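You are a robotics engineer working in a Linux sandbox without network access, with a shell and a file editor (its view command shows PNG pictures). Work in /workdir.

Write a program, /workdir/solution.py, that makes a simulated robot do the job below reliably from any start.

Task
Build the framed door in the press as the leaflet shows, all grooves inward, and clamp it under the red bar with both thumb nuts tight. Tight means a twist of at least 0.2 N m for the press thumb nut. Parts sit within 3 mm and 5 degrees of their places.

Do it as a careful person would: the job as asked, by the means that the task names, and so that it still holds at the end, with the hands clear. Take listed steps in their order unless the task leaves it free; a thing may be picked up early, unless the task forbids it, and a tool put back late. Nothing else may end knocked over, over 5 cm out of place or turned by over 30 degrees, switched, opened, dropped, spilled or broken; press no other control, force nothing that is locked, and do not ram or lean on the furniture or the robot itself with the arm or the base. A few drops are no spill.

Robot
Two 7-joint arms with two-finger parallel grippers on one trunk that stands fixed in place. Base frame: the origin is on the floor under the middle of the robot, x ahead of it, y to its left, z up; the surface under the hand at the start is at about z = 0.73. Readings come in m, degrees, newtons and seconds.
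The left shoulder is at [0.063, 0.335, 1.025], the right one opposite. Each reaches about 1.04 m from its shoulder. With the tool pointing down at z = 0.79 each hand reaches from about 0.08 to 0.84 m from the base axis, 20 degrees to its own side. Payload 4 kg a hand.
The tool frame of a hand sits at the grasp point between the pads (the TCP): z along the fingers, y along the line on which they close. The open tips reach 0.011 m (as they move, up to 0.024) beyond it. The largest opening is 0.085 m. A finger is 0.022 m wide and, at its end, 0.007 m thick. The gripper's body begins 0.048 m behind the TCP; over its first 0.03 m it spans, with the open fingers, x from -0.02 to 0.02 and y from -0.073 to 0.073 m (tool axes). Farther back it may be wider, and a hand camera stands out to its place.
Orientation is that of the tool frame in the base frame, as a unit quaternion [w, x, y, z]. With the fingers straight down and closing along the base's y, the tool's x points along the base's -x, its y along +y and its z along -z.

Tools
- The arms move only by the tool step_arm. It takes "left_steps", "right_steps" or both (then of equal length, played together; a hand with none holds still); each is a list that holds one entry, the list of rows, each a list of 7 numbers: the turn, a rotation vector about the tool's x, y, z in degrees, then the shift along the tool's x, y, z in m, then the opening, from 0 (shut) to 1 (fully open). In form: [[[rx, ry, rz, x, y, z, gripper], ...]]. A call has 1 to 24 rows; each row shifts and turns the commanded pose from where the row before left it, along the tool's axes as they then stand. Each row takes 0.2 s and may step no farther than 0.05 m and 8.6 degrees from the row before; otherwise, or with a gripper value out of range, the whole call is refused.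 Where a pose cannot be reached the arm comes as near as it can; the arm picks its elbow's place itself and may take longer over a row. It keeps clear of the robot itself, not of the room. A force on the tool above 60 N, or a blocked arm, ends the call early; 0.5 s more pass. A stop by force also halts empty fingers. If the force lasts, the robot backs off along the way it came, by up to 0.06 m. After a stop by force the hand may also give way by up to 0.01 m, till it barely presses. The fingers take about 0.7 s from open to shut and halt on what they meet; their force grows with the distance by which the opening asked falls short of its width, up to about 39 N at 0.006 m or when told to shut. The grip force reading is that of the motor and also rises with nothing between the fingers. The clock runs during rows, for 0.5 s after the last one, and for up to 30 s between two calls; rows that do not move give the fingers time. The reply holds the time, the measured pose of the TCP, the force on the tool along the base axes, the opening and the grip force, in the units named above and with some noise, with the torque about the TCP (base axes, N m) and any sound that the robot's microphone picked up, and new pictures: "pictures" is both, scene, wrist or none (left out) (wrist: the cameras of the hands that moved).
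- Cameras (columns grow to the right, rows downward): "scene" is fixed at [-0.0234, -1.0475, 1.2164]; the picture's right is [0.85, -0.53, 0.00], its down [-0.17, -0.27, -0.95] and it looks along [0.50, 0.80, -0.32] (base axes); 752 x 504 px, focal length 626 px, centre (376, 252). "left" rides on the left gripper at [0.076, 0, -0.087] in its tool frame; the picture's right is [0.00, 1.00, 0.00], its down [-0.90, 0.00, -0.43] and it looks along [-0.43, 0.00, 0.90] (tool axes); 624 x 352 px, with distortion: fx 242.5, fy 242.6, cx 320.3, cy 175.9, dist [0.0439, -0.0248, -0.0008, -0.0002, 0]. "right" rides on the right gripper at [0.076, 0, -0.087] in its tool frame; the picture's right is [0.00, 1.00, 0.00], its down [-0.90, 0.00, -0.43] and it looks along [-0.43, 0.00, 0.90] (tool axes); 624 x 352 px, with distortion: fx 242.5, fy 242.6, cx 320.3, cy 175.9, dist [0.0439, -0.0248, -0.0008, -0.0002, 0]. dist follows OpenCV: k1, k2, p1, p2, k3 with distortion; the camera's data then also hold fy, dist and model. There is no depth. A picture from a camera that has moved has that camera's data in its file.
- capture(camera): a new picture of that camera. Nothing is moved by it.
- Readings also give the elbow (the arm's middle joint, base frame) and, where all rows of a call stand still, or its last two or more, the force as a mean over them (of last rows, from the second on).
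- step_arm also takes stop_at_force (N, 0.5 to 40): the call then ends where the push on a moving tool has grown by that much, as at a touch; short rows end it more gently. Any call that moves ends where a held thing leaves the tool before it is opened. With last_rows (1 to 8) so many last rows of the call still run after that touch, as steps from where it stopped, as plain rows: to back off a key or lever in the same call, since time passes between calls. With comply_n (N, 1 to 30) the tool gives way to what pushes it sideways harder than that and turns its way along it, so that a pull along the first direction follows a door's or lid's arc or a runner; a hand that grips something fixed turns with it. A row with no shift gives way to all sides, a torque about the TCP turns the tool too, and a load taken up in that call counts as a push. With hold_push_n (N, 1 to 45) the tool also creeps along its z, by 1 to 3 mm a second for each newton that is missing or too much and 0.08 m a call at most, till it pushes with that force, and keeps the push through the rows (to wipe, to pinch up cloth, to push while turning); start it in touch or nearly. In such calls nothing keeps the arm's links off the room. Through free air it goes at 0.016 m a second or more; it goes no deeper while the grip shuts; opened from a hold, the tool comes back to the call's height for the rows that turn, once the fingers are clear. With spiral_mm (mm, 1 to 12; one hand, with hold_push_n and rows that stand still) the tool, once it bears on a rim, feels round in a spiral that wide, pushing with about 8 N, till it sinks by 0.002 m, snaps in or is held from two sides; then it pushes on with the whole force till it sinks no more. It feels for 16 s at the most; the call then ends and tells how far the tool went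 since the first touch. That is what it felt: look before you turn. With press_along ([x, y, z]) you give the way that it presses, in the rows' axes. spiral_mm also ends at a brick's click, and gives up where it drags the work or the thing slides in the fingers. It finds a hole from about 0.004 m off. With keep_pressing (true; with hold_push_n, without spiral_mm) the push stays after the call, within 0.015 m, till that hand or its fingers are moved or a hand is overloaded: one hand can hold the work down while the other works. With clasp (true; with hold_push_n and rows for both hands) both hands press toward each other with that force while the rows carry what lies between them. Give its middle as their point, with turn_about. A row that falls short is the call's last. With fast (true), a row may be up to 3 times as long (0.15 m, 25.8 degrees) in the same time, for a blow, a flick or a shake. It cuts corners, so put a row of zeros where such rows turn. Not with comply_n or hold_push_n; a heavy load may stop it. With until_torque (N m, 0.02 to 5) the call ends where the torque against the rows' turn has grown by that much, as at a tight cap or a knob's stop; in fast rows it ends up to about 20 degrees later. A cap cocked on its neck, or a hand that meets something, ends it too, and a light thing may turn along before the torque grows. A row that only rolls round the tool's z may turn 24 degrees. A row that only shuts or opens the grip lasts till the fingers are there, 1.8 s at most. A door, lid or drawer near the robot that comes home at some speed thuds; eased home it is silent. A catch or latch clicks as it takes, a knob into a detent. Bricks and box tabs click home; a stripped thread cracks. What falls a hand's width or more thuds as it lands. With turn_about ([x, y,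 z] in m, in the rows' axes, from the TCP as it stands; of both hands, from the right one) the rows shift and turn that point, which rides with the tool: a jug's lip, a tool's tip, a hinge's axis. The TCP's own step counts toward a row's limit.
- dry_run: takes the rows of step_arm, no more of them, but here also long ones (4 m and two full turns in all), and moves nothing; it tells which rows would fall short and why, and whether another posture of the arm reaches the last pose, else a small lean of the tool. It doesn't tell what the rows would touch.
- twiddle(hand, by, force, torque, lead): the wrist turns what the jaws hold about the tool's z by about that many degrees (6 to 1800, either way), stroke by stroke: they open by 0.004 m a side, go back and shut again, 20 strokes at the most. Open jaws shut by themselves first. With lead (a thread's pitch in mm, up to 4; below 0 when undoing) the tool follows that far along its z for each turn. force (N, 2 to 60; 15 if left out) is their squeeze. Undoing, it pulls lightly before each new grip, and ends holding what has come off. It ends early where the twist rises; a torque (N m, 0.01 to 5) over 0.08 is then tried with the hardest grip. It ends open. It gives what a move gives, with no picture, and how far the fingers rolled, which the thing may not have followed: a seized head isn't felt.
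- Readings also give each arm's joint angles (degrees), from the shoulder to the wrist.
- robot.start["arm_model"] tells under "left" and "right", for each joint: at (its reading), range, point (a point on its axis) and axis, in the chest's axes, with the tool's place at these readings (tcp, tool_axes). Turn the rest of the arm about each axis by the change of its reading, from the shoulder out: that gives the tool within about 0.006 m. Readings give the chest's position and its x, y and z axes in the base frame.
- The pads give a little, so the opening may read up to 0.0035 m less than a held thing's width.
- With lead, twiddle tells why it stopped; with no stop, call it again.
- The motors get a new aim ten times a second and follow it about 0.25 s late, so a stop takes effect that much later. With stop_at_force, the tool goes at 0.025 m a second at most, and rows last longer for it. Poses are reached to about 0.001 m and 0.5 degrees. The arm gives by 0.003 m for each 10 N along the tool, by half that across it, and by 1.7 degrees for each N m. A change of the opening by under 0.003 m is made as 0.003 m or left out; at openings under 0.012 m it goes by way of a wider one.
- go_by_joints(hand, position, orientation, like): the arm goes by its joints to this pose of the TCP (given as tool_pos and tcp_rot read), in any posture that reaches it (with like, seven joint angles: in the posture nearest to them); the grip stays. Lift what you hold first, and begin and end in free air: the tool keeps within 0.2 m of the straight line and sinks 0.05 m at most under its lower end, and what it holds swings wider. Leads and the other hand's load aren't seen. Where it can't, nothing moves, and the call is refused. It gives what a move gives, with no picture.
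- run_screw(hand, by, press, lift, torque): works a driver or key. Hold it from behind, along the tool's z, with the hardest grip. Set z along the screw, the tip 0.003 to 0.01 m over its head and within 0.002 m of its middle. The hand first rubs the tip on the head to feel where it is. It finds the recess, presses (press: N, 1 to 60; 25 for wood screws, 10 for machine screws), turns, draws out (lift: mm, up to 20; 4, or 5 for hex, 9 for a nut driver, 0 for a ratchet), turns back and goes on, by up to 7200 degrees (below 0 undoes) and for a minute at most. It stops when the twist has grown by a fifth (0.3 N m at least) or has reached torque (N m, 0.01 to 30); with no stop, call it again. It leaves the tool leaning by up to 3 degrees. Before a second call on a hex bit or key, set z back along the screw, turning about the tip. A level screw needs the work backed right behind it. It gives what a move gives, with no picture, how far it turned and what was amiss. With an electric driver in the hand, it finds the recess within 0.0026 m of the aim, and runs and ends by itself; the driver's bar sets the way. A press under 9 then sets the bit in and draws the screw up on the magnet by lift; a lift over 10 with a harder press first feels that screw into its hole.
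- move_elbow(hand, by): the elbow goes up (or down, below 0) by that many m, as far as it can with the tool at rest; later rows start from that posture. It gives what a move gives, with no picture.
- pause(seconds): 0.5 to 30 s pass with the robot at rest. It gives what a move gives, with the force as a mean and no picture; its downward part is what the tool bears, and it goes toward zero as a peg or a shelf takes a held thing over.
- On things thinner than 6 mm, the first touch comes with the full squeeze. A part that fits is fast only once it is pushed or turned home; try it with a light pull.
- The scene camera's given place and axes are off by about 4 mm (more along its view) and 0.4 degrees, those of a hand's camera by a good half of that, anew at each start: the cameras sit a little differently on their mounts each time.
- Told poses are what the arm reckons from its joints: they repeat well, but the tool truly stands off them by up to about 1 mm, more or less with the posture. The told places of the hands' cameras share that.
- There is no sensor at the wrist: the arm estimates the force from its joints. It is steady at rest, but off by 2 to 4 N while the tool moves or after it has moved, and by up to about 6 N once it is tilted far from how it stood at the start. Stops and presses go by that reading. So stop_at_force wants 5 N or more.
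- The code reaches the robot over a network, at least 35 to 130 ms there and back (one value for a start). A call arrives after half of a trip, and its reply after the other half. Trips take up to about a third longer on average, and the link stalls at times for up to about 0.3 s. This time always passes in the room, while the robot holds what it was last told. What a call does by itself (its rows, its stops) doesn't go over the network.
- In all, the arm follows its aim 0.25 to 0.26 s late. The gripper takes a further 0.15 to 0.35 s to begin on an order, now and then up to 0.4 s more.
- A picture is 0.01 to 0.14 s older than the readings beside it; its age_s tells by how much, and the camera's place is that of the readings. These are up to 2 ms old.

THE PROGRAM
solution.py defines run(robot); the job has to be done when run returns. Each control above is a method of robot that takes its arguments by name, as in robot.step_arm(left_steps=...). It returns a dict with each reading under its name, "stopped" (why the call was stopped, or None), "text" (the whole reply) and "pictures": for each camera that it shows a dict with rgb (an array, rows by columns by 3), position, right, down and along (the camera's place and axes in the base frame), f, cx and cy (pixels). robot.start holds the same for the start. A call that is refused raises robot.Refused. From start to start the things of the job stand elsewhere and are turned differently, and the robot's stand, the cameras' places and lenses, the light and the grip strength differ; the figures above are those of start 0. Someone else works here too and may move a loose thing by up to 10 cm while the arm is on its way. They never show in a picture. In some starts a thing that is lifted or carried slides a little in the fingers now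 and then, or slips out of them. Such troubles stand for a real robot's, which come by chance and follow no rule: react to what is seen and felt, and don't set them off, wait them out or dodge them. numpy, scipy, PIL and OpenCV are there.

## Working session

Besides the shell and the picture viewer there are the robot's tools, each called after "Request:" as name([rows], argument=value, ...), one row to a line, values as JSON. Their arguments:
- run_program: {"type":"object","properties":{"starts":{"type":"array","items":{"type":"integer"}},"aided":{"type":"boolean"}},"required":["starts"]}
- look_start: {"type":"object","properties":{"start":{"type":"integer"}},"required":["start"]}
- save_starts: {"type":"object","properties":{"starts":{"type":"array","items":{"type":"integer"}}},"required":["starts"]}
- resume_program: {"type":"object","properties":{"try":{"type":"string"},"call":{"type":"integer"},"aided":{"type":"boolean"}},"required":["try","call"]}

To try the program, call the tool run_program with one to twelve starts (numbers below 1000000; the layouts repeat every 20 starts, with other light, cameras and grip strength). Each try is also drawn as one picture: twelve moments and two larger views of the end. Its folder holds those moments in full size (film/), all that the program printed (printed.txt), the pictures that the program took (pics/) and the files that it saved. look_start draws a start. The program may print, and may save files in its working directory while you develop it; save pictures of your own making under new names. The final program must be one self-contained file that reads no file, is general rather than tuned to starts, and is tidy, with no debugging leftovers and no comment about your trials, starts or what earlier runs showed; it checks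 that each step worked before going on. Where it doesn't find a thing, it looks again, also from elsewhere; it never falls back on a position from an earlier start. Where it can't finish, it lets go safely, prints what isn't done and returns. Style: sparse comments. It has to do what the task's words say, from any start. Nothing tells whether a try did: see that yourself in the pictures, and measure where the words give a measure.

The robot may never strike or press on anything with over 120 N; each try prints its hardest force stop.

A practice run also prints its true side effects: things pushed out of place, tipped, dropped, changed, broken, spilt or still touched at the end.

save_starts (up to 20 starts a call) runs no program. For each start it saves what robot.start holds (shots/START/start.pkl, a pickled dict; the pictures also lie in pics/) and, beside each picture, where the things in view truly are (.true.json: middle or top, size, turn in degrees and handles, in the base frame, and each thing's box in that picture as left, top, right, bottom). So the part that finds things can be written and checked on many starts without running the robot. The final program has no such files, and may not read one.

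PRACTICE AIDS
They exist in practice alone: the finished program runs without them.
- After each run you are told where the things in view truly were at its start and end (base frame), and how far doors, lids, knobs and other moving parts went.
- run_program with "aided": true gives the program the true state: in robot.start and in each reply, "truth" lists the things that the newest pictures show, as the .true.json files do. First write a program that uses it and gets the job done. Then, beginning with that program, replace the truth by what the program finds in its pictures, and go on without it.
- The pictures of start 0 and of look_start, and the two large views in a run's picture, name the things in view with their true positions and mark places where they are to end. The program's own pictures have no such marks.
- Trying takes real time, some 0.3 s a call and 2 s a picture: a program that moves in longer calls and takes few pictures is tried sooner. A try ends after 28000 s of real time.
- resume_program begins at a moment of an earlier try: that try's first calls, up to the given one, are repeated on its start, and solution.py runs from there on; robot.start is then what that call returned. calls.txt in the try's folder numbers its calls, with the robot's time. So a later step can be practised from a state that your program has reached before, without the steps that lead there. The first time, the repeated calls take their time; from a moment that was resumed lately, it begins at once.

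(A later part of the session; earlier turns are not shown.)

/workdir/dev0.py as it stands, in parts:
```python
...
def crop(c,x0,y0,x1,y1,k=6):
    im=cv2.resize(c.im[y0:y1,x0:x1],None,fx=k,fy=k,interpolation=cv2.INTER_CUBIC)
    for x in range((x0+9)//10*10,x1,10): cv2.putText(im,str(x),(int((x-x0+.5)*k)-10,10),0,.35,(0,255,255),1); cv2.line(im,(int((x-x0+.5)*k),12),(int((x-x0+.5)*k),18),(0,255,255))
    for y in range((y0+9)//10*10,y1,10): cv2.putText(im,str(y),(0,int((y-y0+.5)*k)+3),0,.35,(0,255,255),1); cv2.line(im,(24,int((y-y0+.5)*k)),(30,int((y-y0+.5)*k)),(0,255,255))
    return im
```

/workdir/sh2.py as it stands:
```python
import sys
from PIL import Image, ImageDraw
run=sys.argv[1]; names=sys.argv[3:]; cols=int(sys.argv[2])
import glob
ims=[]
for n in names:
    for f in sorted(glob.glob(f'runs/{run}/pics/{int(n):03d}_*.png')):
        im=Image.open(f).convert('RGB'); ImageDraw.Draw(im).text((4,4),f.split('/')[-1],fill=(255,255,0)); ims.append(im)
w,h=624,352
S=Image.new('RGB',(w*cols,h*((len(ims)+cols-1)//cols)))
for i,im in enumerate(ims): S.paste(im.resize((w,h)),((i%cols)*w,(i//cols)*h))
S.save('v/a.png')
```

View /workdir/v/b.png

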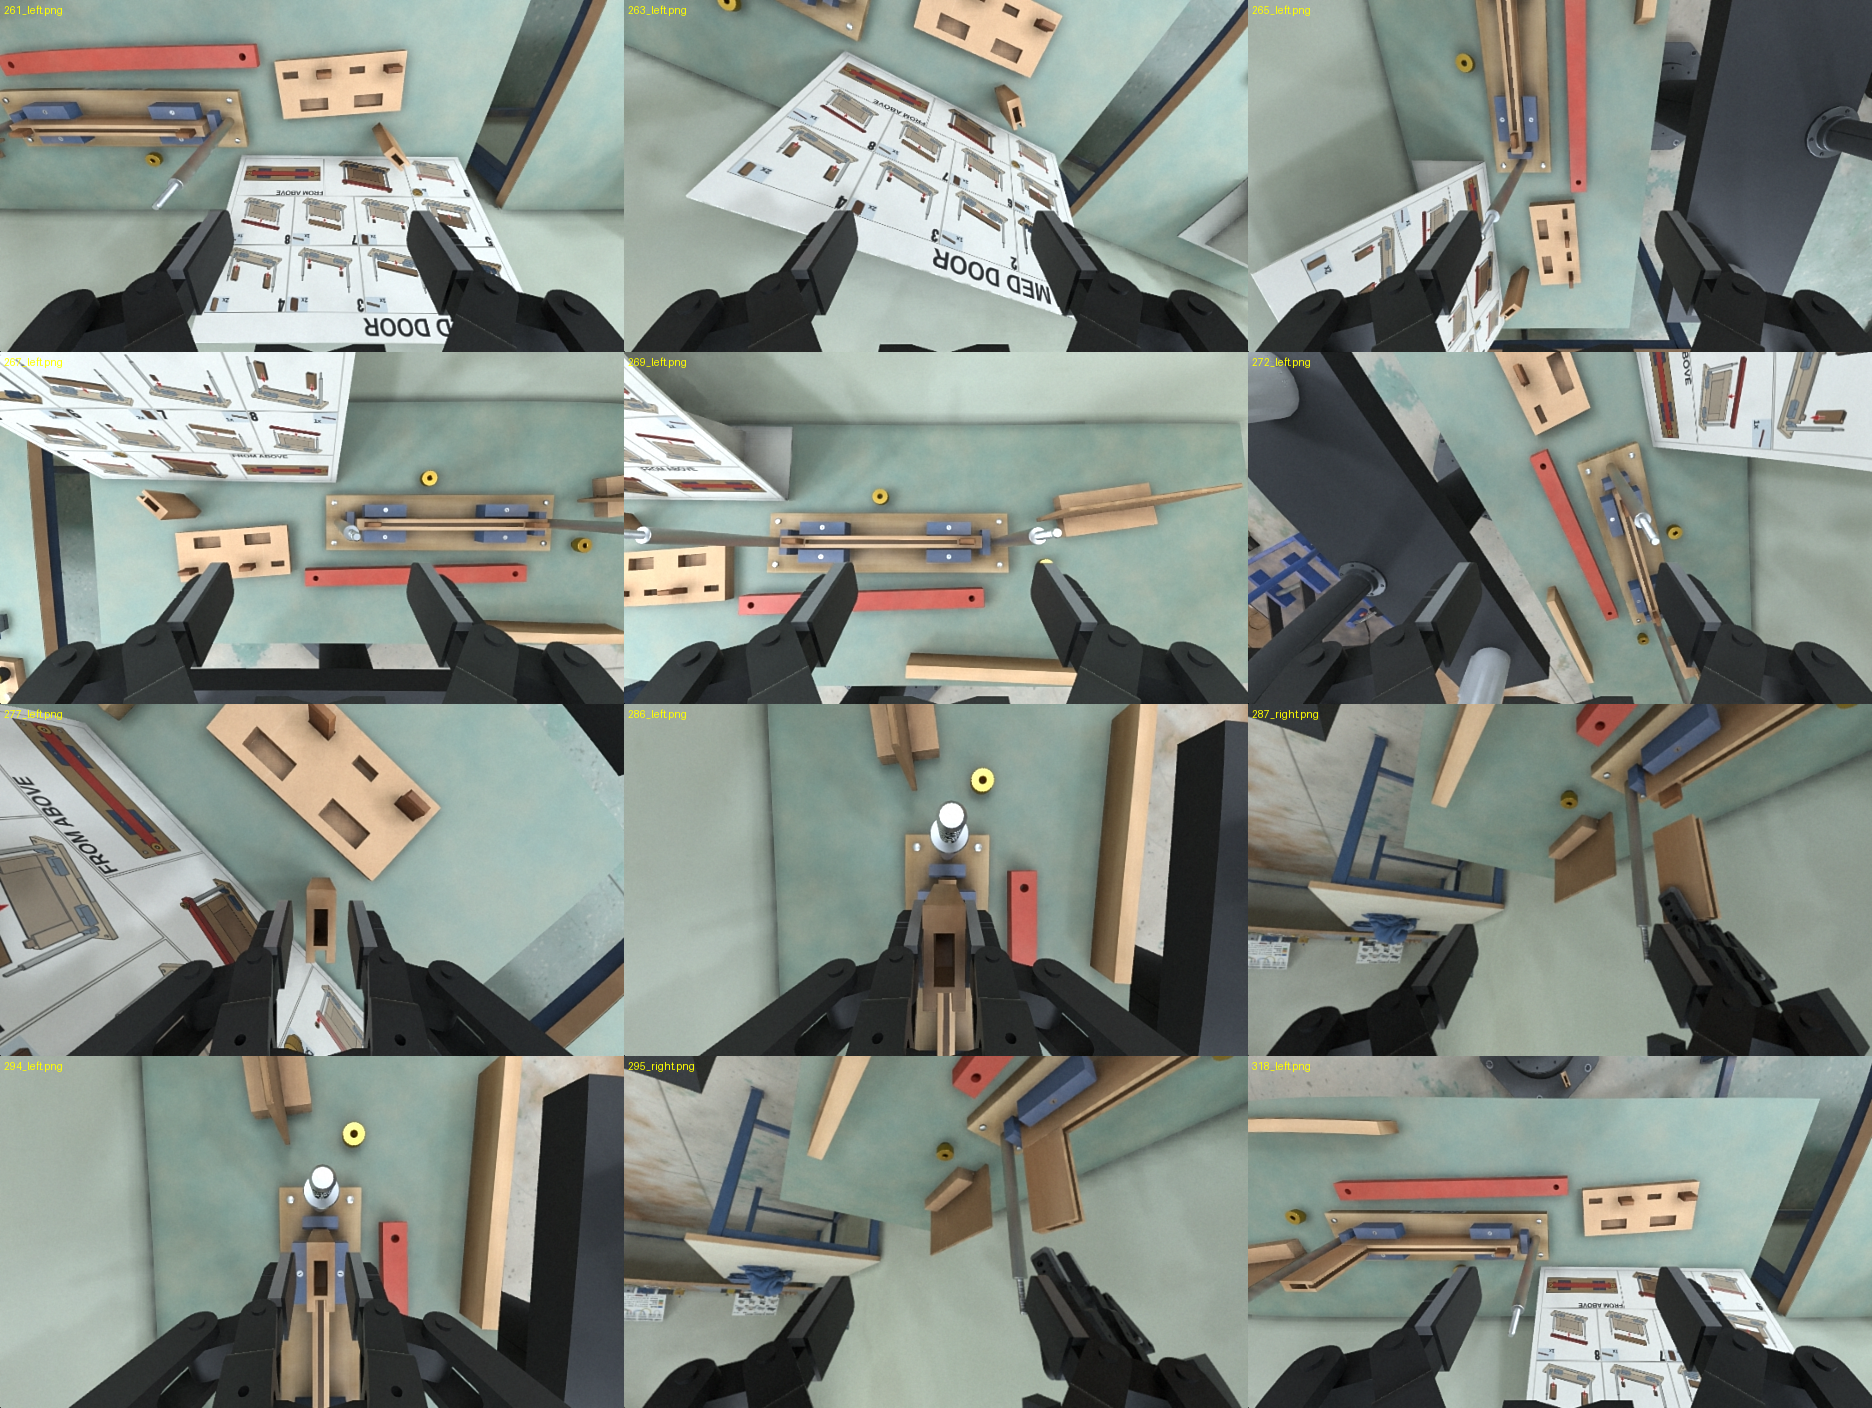

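```bash
cd /workdir && python sh2.py 039_start114 3 152 172 183 200 202 204 206 208 && python -c "
from PIL import Image
S=Image.open('v/a.png')
im=Image.open('runs/039_start114/pics/318_left.png').crop((270,0,374,58)).resize((624,348),Image.LANCZOS)
S.paste(im,(1248,704)); S.save('v/b.png')"; awk '$1>=150 && $1<=182' runs/039_start114/calls.txt | tr '\n' ';'; grep -n "def route" -A48 src/*.py | head -120
```

```text
150 289.7 s dry_run;151 294.6 s step_arm;152 294.8 s dry_run;153 300.0 s step_arm;154 300.1 s dry_run;155 302.6 s step_arm;156 302.8 s dry_run;157 305.6 s step_arm;158 305.7 s dry_run;159 309.3 s step_arm;160 309.5 s dry_run;161 311.9 s step_arm;162 312.0 s dry_run;163 315.4 s step_arm;164 315.6 s dry_run;165 320.6 s step_arm;166 323.6 s go_by_joints;167 323.7 s dry_run;168 327.1 s step_arm;169 327.3 s dry_run;170 329.7 s step_arm;171 329.9 s dry_run;172 332.7 s step_arm;173 332.8 s dry_run;174 336.4 s step_arm;175 336.6 s dry_run;176 339.1 s step_arm;177 339.3 s dry_run;178 342.7 s step_arm;179 372.8 s dry_run;180 378.2 s step_arm;181 381.2 s step_arm;182 381.4 s dry_run;src/e_space.py:110:    def route(self, start, goal, cruise=0.0, front=0.0):
src/e_space.py-111-        """Stances from start to goal, if possible at height cruise, or None.
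src/e_space.py-112-
src/e_space.py-113-        Only what is near at an end may be near, and the tool stays beyond x = front.
src/e_space.py-114-        """
src/e_space.py-115-        front = min(front, start[0], goal[0]) - 0.005
src/e_space.py-116-        ends = [(end, self.nearness(end) - 0.002, min(self.arm.ease(end), 0) - 1e-6) for end in (start, goal)]
src/e_space.py-117-
src/e_space.py-118-        def free(stance):
src/e_space.py-119-            need, slack = MARGIN, 0
src/e_space.py-120-            for end, room, ease in ends:
src/e_space.py-121-                away = span(stance, end)
src/e_space.py-122-                need = np.minimum(need, room + 0.2 * max(away - 0.03, 0))
src/e_space.py-123-                slack = min(slack, ease + 0.5 * max(away - 0.05, 0))
src/e_space.py-124-            return stance[0] > front and self.arm.ease(stance) >= slack and (self.distances(pose_of(stance)) >= need).all()
src/e_space.py-125-
src/e_space.py-126-        def joined(a, b):
src/e_space.py-127-            stances = between(a, b)
src/e_space.py-128-            return all(free(s) for s in (*stances[4::6], *stances))
src/e_space.py-129-
src/e_space.py-130-        def climb(rises):
src/e_space.py-131-            return sum(by + 3 * max(cruise - end[2] - by, 0) for end, by in zip((start, goal), rises))
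src/e_space.py-132-
src/e_space.py-133-        rng, cruise = np.random.default_rng(1), cruise * (np.linalg.norm((goal - start)[:2]) > 0.05)
src/e_space.py-134-        for a, b in sorted(itertools.product((0, 0.04, 0.09, 0.15, 0.22), repeat=2), key=climb):
src/e_space.py-135-            chain = [start] + [raised(end, by) for end, by in ((start, a), (goal, b)) if by] + [goal]
src/e_space.py-136-            if all(map(joined, chain, chain[1:])):
src/e_space.py-137-                return chain[1:]
src/e_space.py-138-        chain = explore(start, goal, free, rng)
src/e_space.py-139-        for _ in range(150 if chain else 0):
src/e_space.py-140-            i, j = sorted(rng.choice(len(chain) - 1, 2))
src/e_space.py-141-            a, b = (chain[k] + rng.uniform() * (chain[k + 1] - chain[k]) for k in (i, j))
src/e_space.py-142-            shorter = chain[:i + 1] + [a, b] + chain[j + 1:]
src/e_space.py-143-            if effort(shorter) < effort(chain) and joined(a, b):
src/e_space.py-144-                chain = shorter
src/e_space.py-145-        return chain and chain[1:]
src/e_space.py-146-
src/e_space.py-147-
src/e_space.py-148-def effort(chain):
src/e_space.py-149-    return sum(span(a, b) + 0.01 for a, b in zip(chain, chain[1:]))
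src/e_space.py-150-
src/e_space.py-151-
src/e_space.py-152-def explore(start, goal, free, rng):
src/e_space.py-153-    """Grows a tree of free stances from each end till they meet; returns the chain through both, or None."""
src/e_space.py-154-    trees = [[[start]], [[goal]]]
src/e_space.py-155-
src/e_space.py-156-    def grow(tree, target, steps):
src/e_space.py-157-        branch = tree[np.argmin(span(np.array([b[-1] for b in tree]), target))]
src/e_space.py-158-        passed = list(itertools.takewhile(free, between(branch[-1], target)[:steps]))
```

View /workdir/v/b.png

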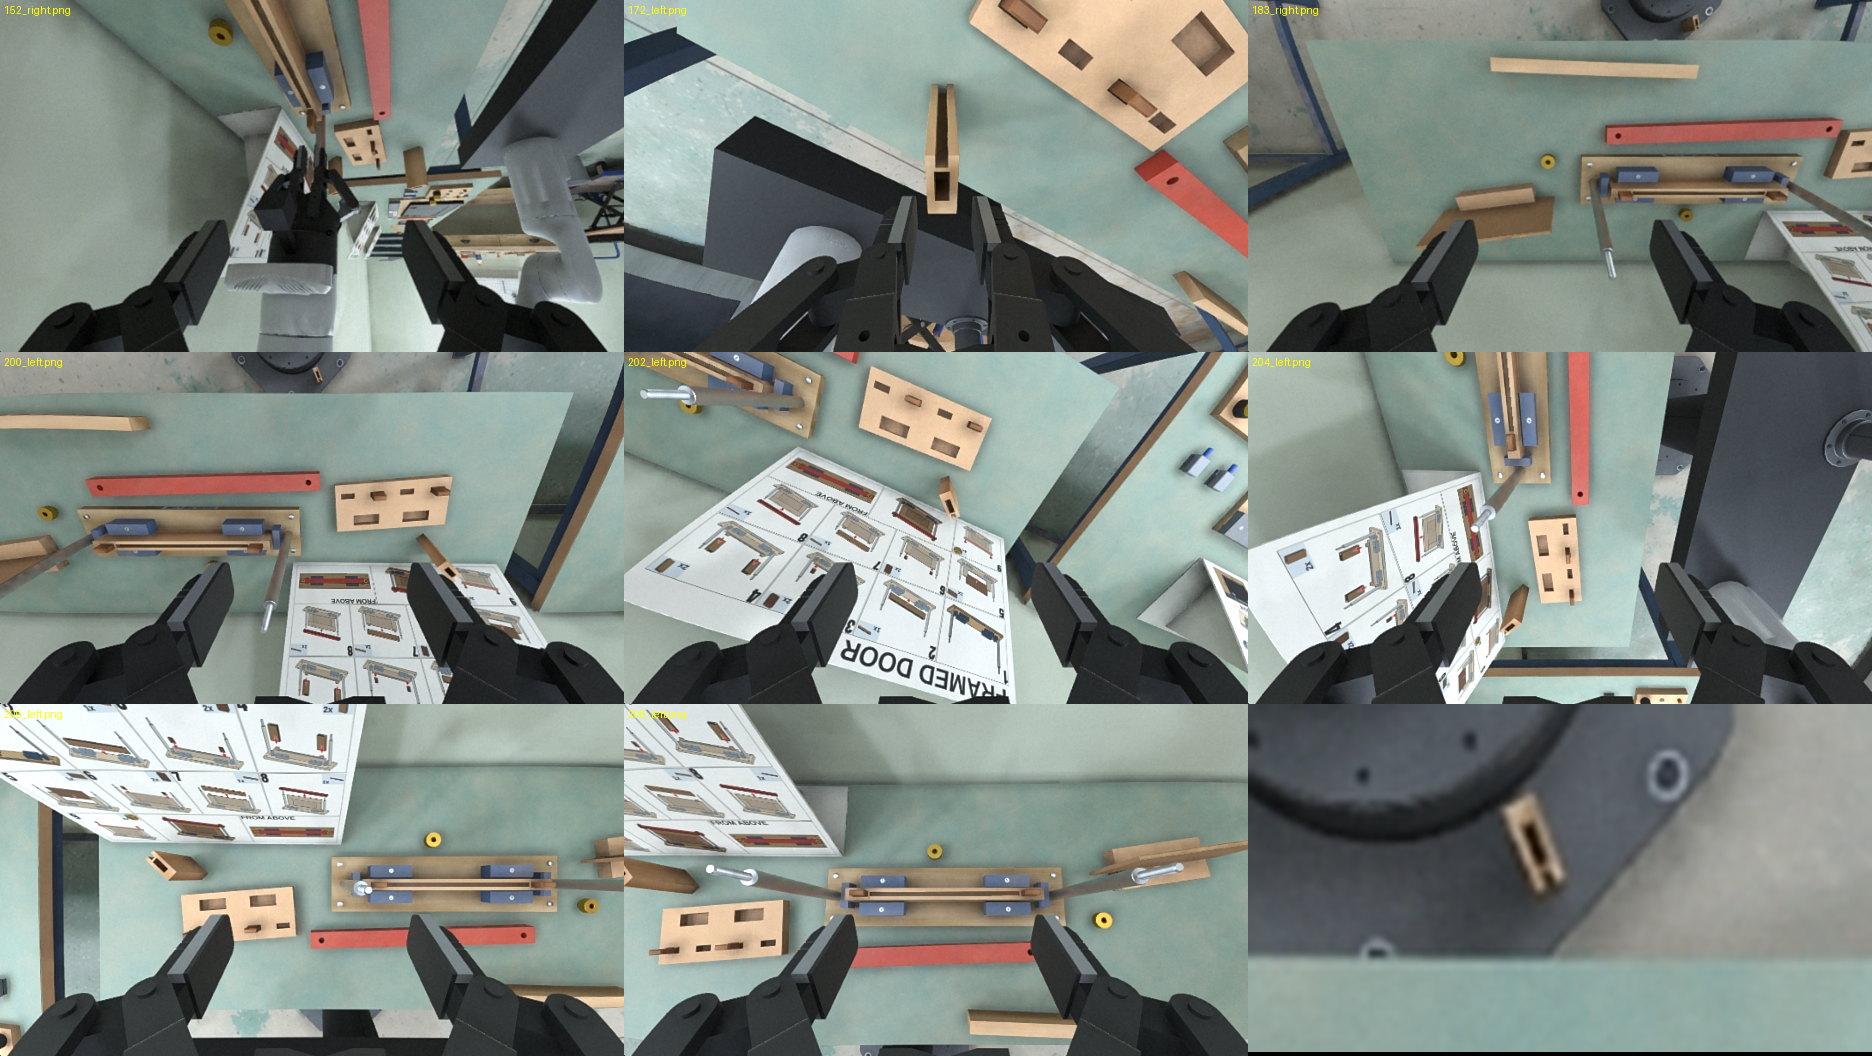

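```bash
cd /workdir; cat ends.py; python ends.py 039 && python -c "
from PIL import Image; print(Image.open('v/a.png').size)"; grep -n "#" solution.py | head -60; grep -nE "open\(|pickle|truth|imwrite|\.save\(|import " solution.py
```

```text
import sys,glob,cv2,numpy as np
run=sys.argv[1]; tiles=[]
for d in sorted(glob.glob(f'runs/{run}_start*'),key=lambda s:int(s.split('start')[1])):
    f=sorted(glob.glob(d+'/film/*.png'))[-1]; im=cv2.imread(f); h,w=im.shape[:2]
    im=cv2.resize(im,(400,int(400*h/w)),interpolation=cv2.INTER_AREA); cv2.putText(im,d.split('start')[1],(5,22),0,.7,(0,0,255),2); tiles.append(im)
while len(tiles)%4: tiles.append(tiles[0]*0)
cv2.imwrite('v/a.png',np.vstack([np.hstack(tiles[i:i+4]) for i in range(0,len(tiles),4)]))
(1600, 750)
20:# ---------------------------------------------------------------- geometry
110:# ---------------------------------------------------------------- shapes
197:# Sizes in m. Each part's x runs along its length, y through its thickness.
321:# ---------------------------------------------------------------- pictures
492:# ---------------------------------------------------------------- finding things
765:# ---------------------------------------------------------------- free space
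766:# A stance is the tool's (x, y, z, azimuth, lean), as downward takes them.
934:# ---------------------------------------------------------------- an arm
1130:# ---------------------------------------------------------------- the bench
1133:# Viewpoints: ahead of the press, out to the arm's side, over the bench, then the hand's spin and lean.
1136:# Name: shape, how it rests on the bench, how many, turns to try, share of its edges that must show.
1463:# ---------------------------------------------------------------- choosing a grip
1465:# Name: how deep the pads may take it, how far from its middle, how far it must rise to come free.
1674:# ---------------------------------------------------------------- the leaflet's steps
1703:# ---------------------------------------------------------------- measuring with both cameras
1755:# ---------------------------------------------------------------- taking and carrying
1977:# ---------------------------------------------------------------- the job
2:import heapq
3:import itertools
4:import re
6:import cv2
7:import numpy as np
8:from scipy import ndimage
9:from scipy.spatial import cKDTree
10:from scipy.spatial.transform import Rotation
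```

View /workdir/v/a.png

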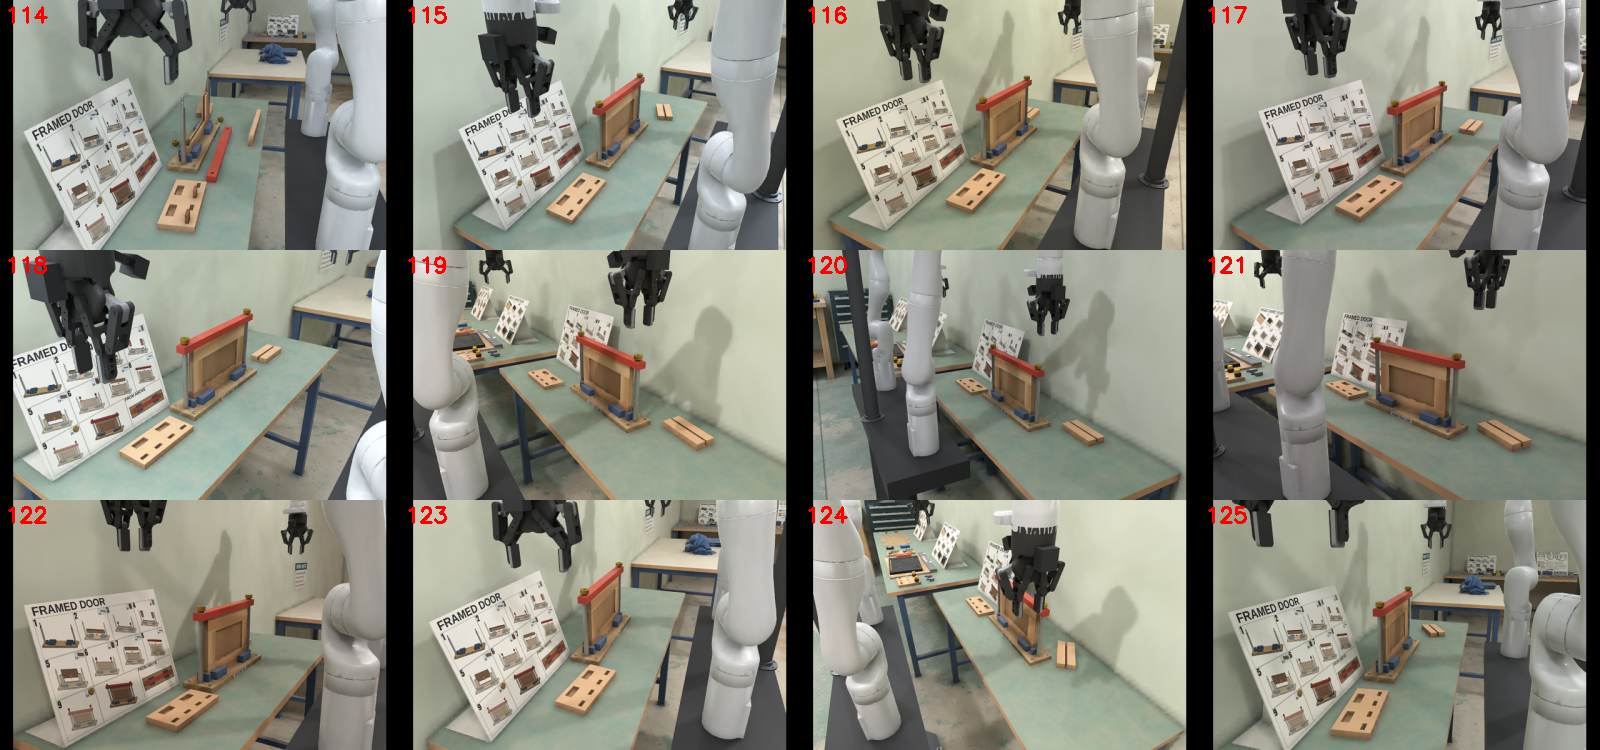

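```bash
cd /workdir && sed -n 1,19p solution.py && sed -n 1977,2229p solution.py; cmp solution.py runs/039_start125/solution.py && echo same_as_run
```

```text
"""Builds the framed door in the press and clamps it under the red bar."""
import heapq
import itertools
import re

import cv2
import numpy as np
from scipy import ndimage
from scipy.spatial import cKDTree
from scipy.spatial.transform import Rotation

EX, EY, EZ = np.eye(3)
HANDS = ("left", "right")


class Trouble(Exception):
    """A step did not work."""


# ---------------------------------------------------------------- the job

PITCH, TORQUE, TIGHT = 0.00125, 0.34, 0.26
SEATED, OVER_NUT = 0.0013, 0.03
FAULTS = (Trouble, ValueError, IndexError)


def can_carry(bench, move, rise):
    """Whether there is a free way from the lifted part to over its goal."""
    arm, name = move.arm, move.thing.name
    start, goal = (arm.unwound(stance_of(pose @ inv(move.grip))) for pose in (move.start, move.goal))
    space = bench.space(arm, move.width, move.thing, move.grip, rises=())
    return space.route(raised(start, HOLDS[name][2]), arm.over(goal, rise), 0, bench.front()) is not None


def drag(bench, thing):
    """Draws a part that no hand can take away from its neighbours, under the shut finger tips."""
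    points, up = place(thing.pose, thing.skin), up_axis(thing.pose)
    middle = points[np.linalg.norm(points - thing.pose[:3, 3], axis=1) < 0.045]

    def room(points):
        edge = np.min((WALL_BEHIND + 0.02, 0.72) - np.abs(points - bench.press.pose[:3, 3])[:, :2])
        gaps = (box_distance(place(inv(pose), points).T, np.array(shape.boxes)).min() for shape, pose in bench.solids(thing))
        return min(edge, 0.03, *gaps)

    def gain(way):
        passing = min(room(points[::2] + s * way) for s in np.linspace(0.1, 1, 10)) - min(room(points), 0)
        remote = max(thing.pose[0, 3] + way[0] - bench.press.pose[0, 3], 0)
        return (max(room(middle + way), 0) / 0.03) ** 3 + 200 * min(passing, 0) - 0.4 * np.linalg.norm(way) - 3 * remote

    point = thing.pose[:3, 3] + EZ * thing.shape.hi[up] / abs(thing.pose[2, up])
    headings = [turn(EZ, angle)[:3, 0] for angle in range(0, 360, 5)]
    ways = [max((length * heading for heading in headings), key=gain) for length in (0.03, 0.06, 0.12, 0.2, 0.28)]
    for way in sorted(ways, key=gain, reverse=True):
        arm, tool = pressing_pose(bench, thing, point, 0.04, range(0, 360, 30), way)
        if arm:
            break
    else:
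        raise Trouble("no hand gets at the %s" % thing.name)
    bench.park(bench.other(arm))
    arm.opening = 0.0
    bench.go(arm, raised(arm.unwound(stance_of(tool)), 0.04))
    arm.line(moved(tool, -0.006 * EZ), 0.004, stop_at_force=6, touching=True)
    arm.line(moved(arm.aim, -0.007 * EZ), 0.003, touching=True)
    arm.line(moved(arm.aim, way), 0.004, stop_at_force=25, touching=True)
    thing.pose = moved(thing.pose, (arm.tool - tool)[:3, 3] * (1, 1, 0))
    arm.line(moved(arm.aim, 0.04 * EZ), 0.008)


def choose(bench, step, wary):
    """The best way to bring a part home. One that has fallen, or that no hand can bring, is first set down elsewhere."""
    def first(moves, rise=HOLDS[step.name][2]):
        return next((move for move in moves if can_carry(bench, move, rise)), None)

    goal = bench.press.pose @ step.home
    for _ in range(7):
        things = bench.loose(step.name)
        if not things:
            raise Changed("no %s is to be seen" % step.name)
        standing = [t for t in things if upright(t.pose)]
        low = [t for t in things if t.handled and t.shape is not PANEL and t.pose[2, 3] - lowest(t.shape, t.pose) < 0.04]
        move = first(move for thing in things if thing not in standing for move in rightings(bench, thing, thing.pose))
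        if standing and not move:
            direct = direct_moves(bench, standing, goal, step.entry, step.leans)
            move = first(itertools.islice(direct, 12), step.entry + 0.012)
            if move:
                return move
            move = first(detours(bench, standing, goal, step.entry, step.leans))
        if move:
            hand = Hand(bench, move)
            hand.take(wary)
            hand.set_down(move.goal)
        elif low:
            drag(bench, low[0])
        else:
            break
        if not move or not upright(move.start):
            bench.survey()
    raise Trouble("no hand can bring the %s" % step.label)


def inspect(bench, arm, step, thing, goal):
    """Looks at a part that was let go in the press, and returns how high its ends stand over their places."""
    helper = bench.other(arm)
    if np.linalg.norm(helper.tool[:3, 3] - goal[:3, 3]) > 0.4:
        bench.watch(helper, thing, moved(goal, 0.01 * EZ))
    sighting = Sighting(bench, arm, thing)
    high = max(thing.pose[2, 3] - goal[2, 3], 0) * (step.name != "lower stile")
    fit = sighting.locate(lambda tool: moved(goal, high * EZ), np.eye(4), [0.001, 0.001, 0.003, 1, 2, 1],
                          (-0.0028, 0.0028), (-high, min(step.entry, 0.04) - high))
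    off = untwist(inv(goal) @ fit.pose)
    unseen = fit.share < 0.5 or absent(sighting.views[1], thing.shape, fit.pose, bench.solids(thing), 0.55)
    if unseen or np.hypot(*off[:2]) > 0.007 + 0.2 * abs(off[2]):
        raise Changed("the %s is not in its place" % step.label)
    thing.pose = fit.pose
    return end_heights(thing.shape, fit.pose, goal)


def press_down(bench, thing, goal, heights):
    """Presses on the thing with shut fingers, toward its higher end. Returns the arm and whether it felt the thing home."""
    shape, long = thing.shape, thing.shape.hi[0] > 0.05
    tipped = np.clip((heights[1] - heights[0]) / 0.004, -1, 1) * long
    high = heights.mean() + abs(tipped * (heights[1] - heights[0])) * 0.4
    point = place(goal, (tipped * min(0.8 * shape.hi[0], MORTISE_U), 0, shape.hi[2]))
    arm, tool = pressing_pose(bench, thing, point, high + 0.02)
    if arm is None:
        raise Trouble("no hand can press on the %s" % thing.name)
    if np.linalg.norm(arm.tool[:3, 3] - point) > 0.15:
        bench.park(bench.other(arm))
    arm.opening = 0.0
    bench.go(arm, raised(arm.unwound(stance_of(tool)), high + 0.02))
    arm.line(moved(tool, (high + 0.003) * EZ), 0.005)
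    firm, left = arm.push(tool[2, 3], 54), arm.tool[2, 3] - tool[2, 3]
    if left > SEATED and not firm:
        arm.shunned.append(arm.stance)
    thing.pose = moved(goal, max(left, 0) * EZ)
    arm.line(moved(tool, (max(left, 0) + 0.03) * EZ), 0.008)
    return arm, firm and abs(left) < SEATED and not long


def settle(bench, arm, step, thing, goal):
    """Presses a part that was let go till it is seen or felt to be home."""
    heights = inspect(bench, arm, step, thing, goal)
    for _ in range(4):
        if heights.max() < SEATED:
            break
        if heights.max() > step.entry - step.bite / 2:
            raise Changed("the %s has not gone in" % step.label)
        arm, home = press_down(bench, thing, goal, heights)
        if home:
            return
        heights, before = inspect(bench, arm, step, thing, goal), heights
        if before.max() - 0.0006 < heights.max() < 0.0025:
            break
    if heights.max() > 0.0025:
        raise Trouble("the %s stays %.0f mm too high" % (step.label, heights.max() * 1000))


def tighten(bench, arm, goal):
    """Turns the nut that stands between the fingers till it has twice been felt to be tight, and draws the hand away."""
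    bench.park(bench.other(arm))
    tight = 0
    for _ in range(14):
        tight += arm.twiddle(1800, TORQUE, PITCH) > TIGHT
        arm.opening = 2 * NUT.hi[0] + SPARE
        if tight == 2:
            break
        arm.line(nut_grip(arm, goal, 0.003), 0.008)
    arm.line(nut_grip(arm, goal, OVER_NUT), 0.008)
    if tight < 2:
        raise Changed("the nut turns without getting tight")


def nut_grip(arm, goal, rise):
    """The tool pose, rolled as the hand now is, that takes the nut at goal."""
    height = NUT.hi[2] - HOLDS["nut"][0][0] + tip_reach(2 * NUT.hi[0]) + rise
    return downward(goal[:3, 3] + height * EZ, arm.stance[3])


def retighten(bench, thing):
    """Takes hold of a nut on its stud and tightens it. Returns the arm."""
    goal = thing.pose
    stations = [(Station(bench, arm, thing, OVER_NUT, SPARE),) * 2 for arm in bench.arms]
    for move in best_first(all_moves(stations, thing, goal, likenesses(NUT, goal), [0])):
        arm = move.arm
        bench.park(bench.other(arm))
        arm.opening = move.width + SPARE
        bench.go(arm, raised(arm.unwound(stance_of(move.start @ inv(move.grip))), OVER_NUT))
        if arm.line(nut_grip(arm, goal, 0.001), 0.006, stop_at_force=10):
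            raise Trouble("the fingers met something at the nut")
        tighten(bench, arm, goal)
        return arm
    raise Trouble("no hand reaches the nut")


def fit_part(bench, step, wary):
    goal = bench.press.pose @ step.home
    over = [t for t in bench.loose(step.name) if np.linalg.norm((t.pose - goal)[:2, 3]) < 0.005]
    inside = [(t, pose) for t in over for pose in likenesses(t.shape, goal)
              if apart(t.shape, t.pose, pose) < step.entry - step.bite / 2]
    if inside:
        thing, goal = min(inside, key=lambda found: apart(found[0].shape, found[0].pose, found[1]))
        arm = retighten(bench, thing) if step.name == "nut" else bench.arms[int(goal[1, 3] < 0)]
        if step.name != "nut":
            bench.watch(arm, thing, thing.pose)
    else:
        move = choose(bench, step, wary)
        hand, arm, thing, goal = Hand(bench, move), move.arm, move.thing, move.goal
        hand.take(wary)
        hand.bring(step.entry)
        hand.insert(step)
        if step.name == "nut":
            thing.pose, arm.load = hand.part(), None
            tighten(bench, arm, goal)
            thing.pose = goal
        else:
            hand.release()
    if step.name != "nut":
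        settle(bench, arm, step, thing, goal)
    elif inspect(bench, arm, step, thing, goal).mean() > 0.0025:
        raise Trouble("the %s is tight but not down on the bar" % step.label)
    thing.pose, thing.fixed = goal, True


def clear_hands(bench):
    """Puts back what a hand holds and takes both hands out to their sides."""
    for arm in bench.arms:
        hand = arm.load
        try:
            if hand:
                hand.put_back()
        except Trouble as trouble:
            print(trouble)
            if arm.load:
                hand.lower(moved(hand.part(), -0.3 * EZ), 0, 6)
                hand.release()
    for arm in sorted(bench.arms, key=lambda a: a.tool[2, 3]):
        bench.park(arm)


def persist(bench, action, tries):
    """Runs action(wary); after a trouble the hands are cleared, the bench is looked over and it is run again."""
    wary = True
    for attempt in range(tries):
        try:
            if attempt:
                clear_hands(bench)
                bench.survey()
            return action(wary)
        except FAULTS as trouble:
            print(trouble)
            wary = not isinstance(trouble, Changed)
    raise Trouble("it was tried %d times" % tries)


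def run(robot):
    bench, left = Bench(robot), [step.label for step in STEPS] + ["last tightening"]
    try:
        bench.find_press()
        persist(bench, lambda wary: bench.survey(), 2)
        for step in STEPS:
            persist(bench, lambda wary: fit_part(bench, step, wary), 6)
            left.pop(0)
        first_nut = min((t for t in bench.things if t.name == "nut"), key=lambda t: t.pose[1, 3])
        persist(bench, lambda wary: retighten(bench, first_nut), 3)
        left.pop(0)
    except FAULTS as trouble:
        print("Giving up: %s." % trouble)
    try:
        clear_hands(bench)
    except FAULTS as trouble:
        print("The hands are not clear: %s." % trouble)
    print("Not done: %s." % ", ".join(left) if left else "The door is built and clamped.")
same_as_run
```

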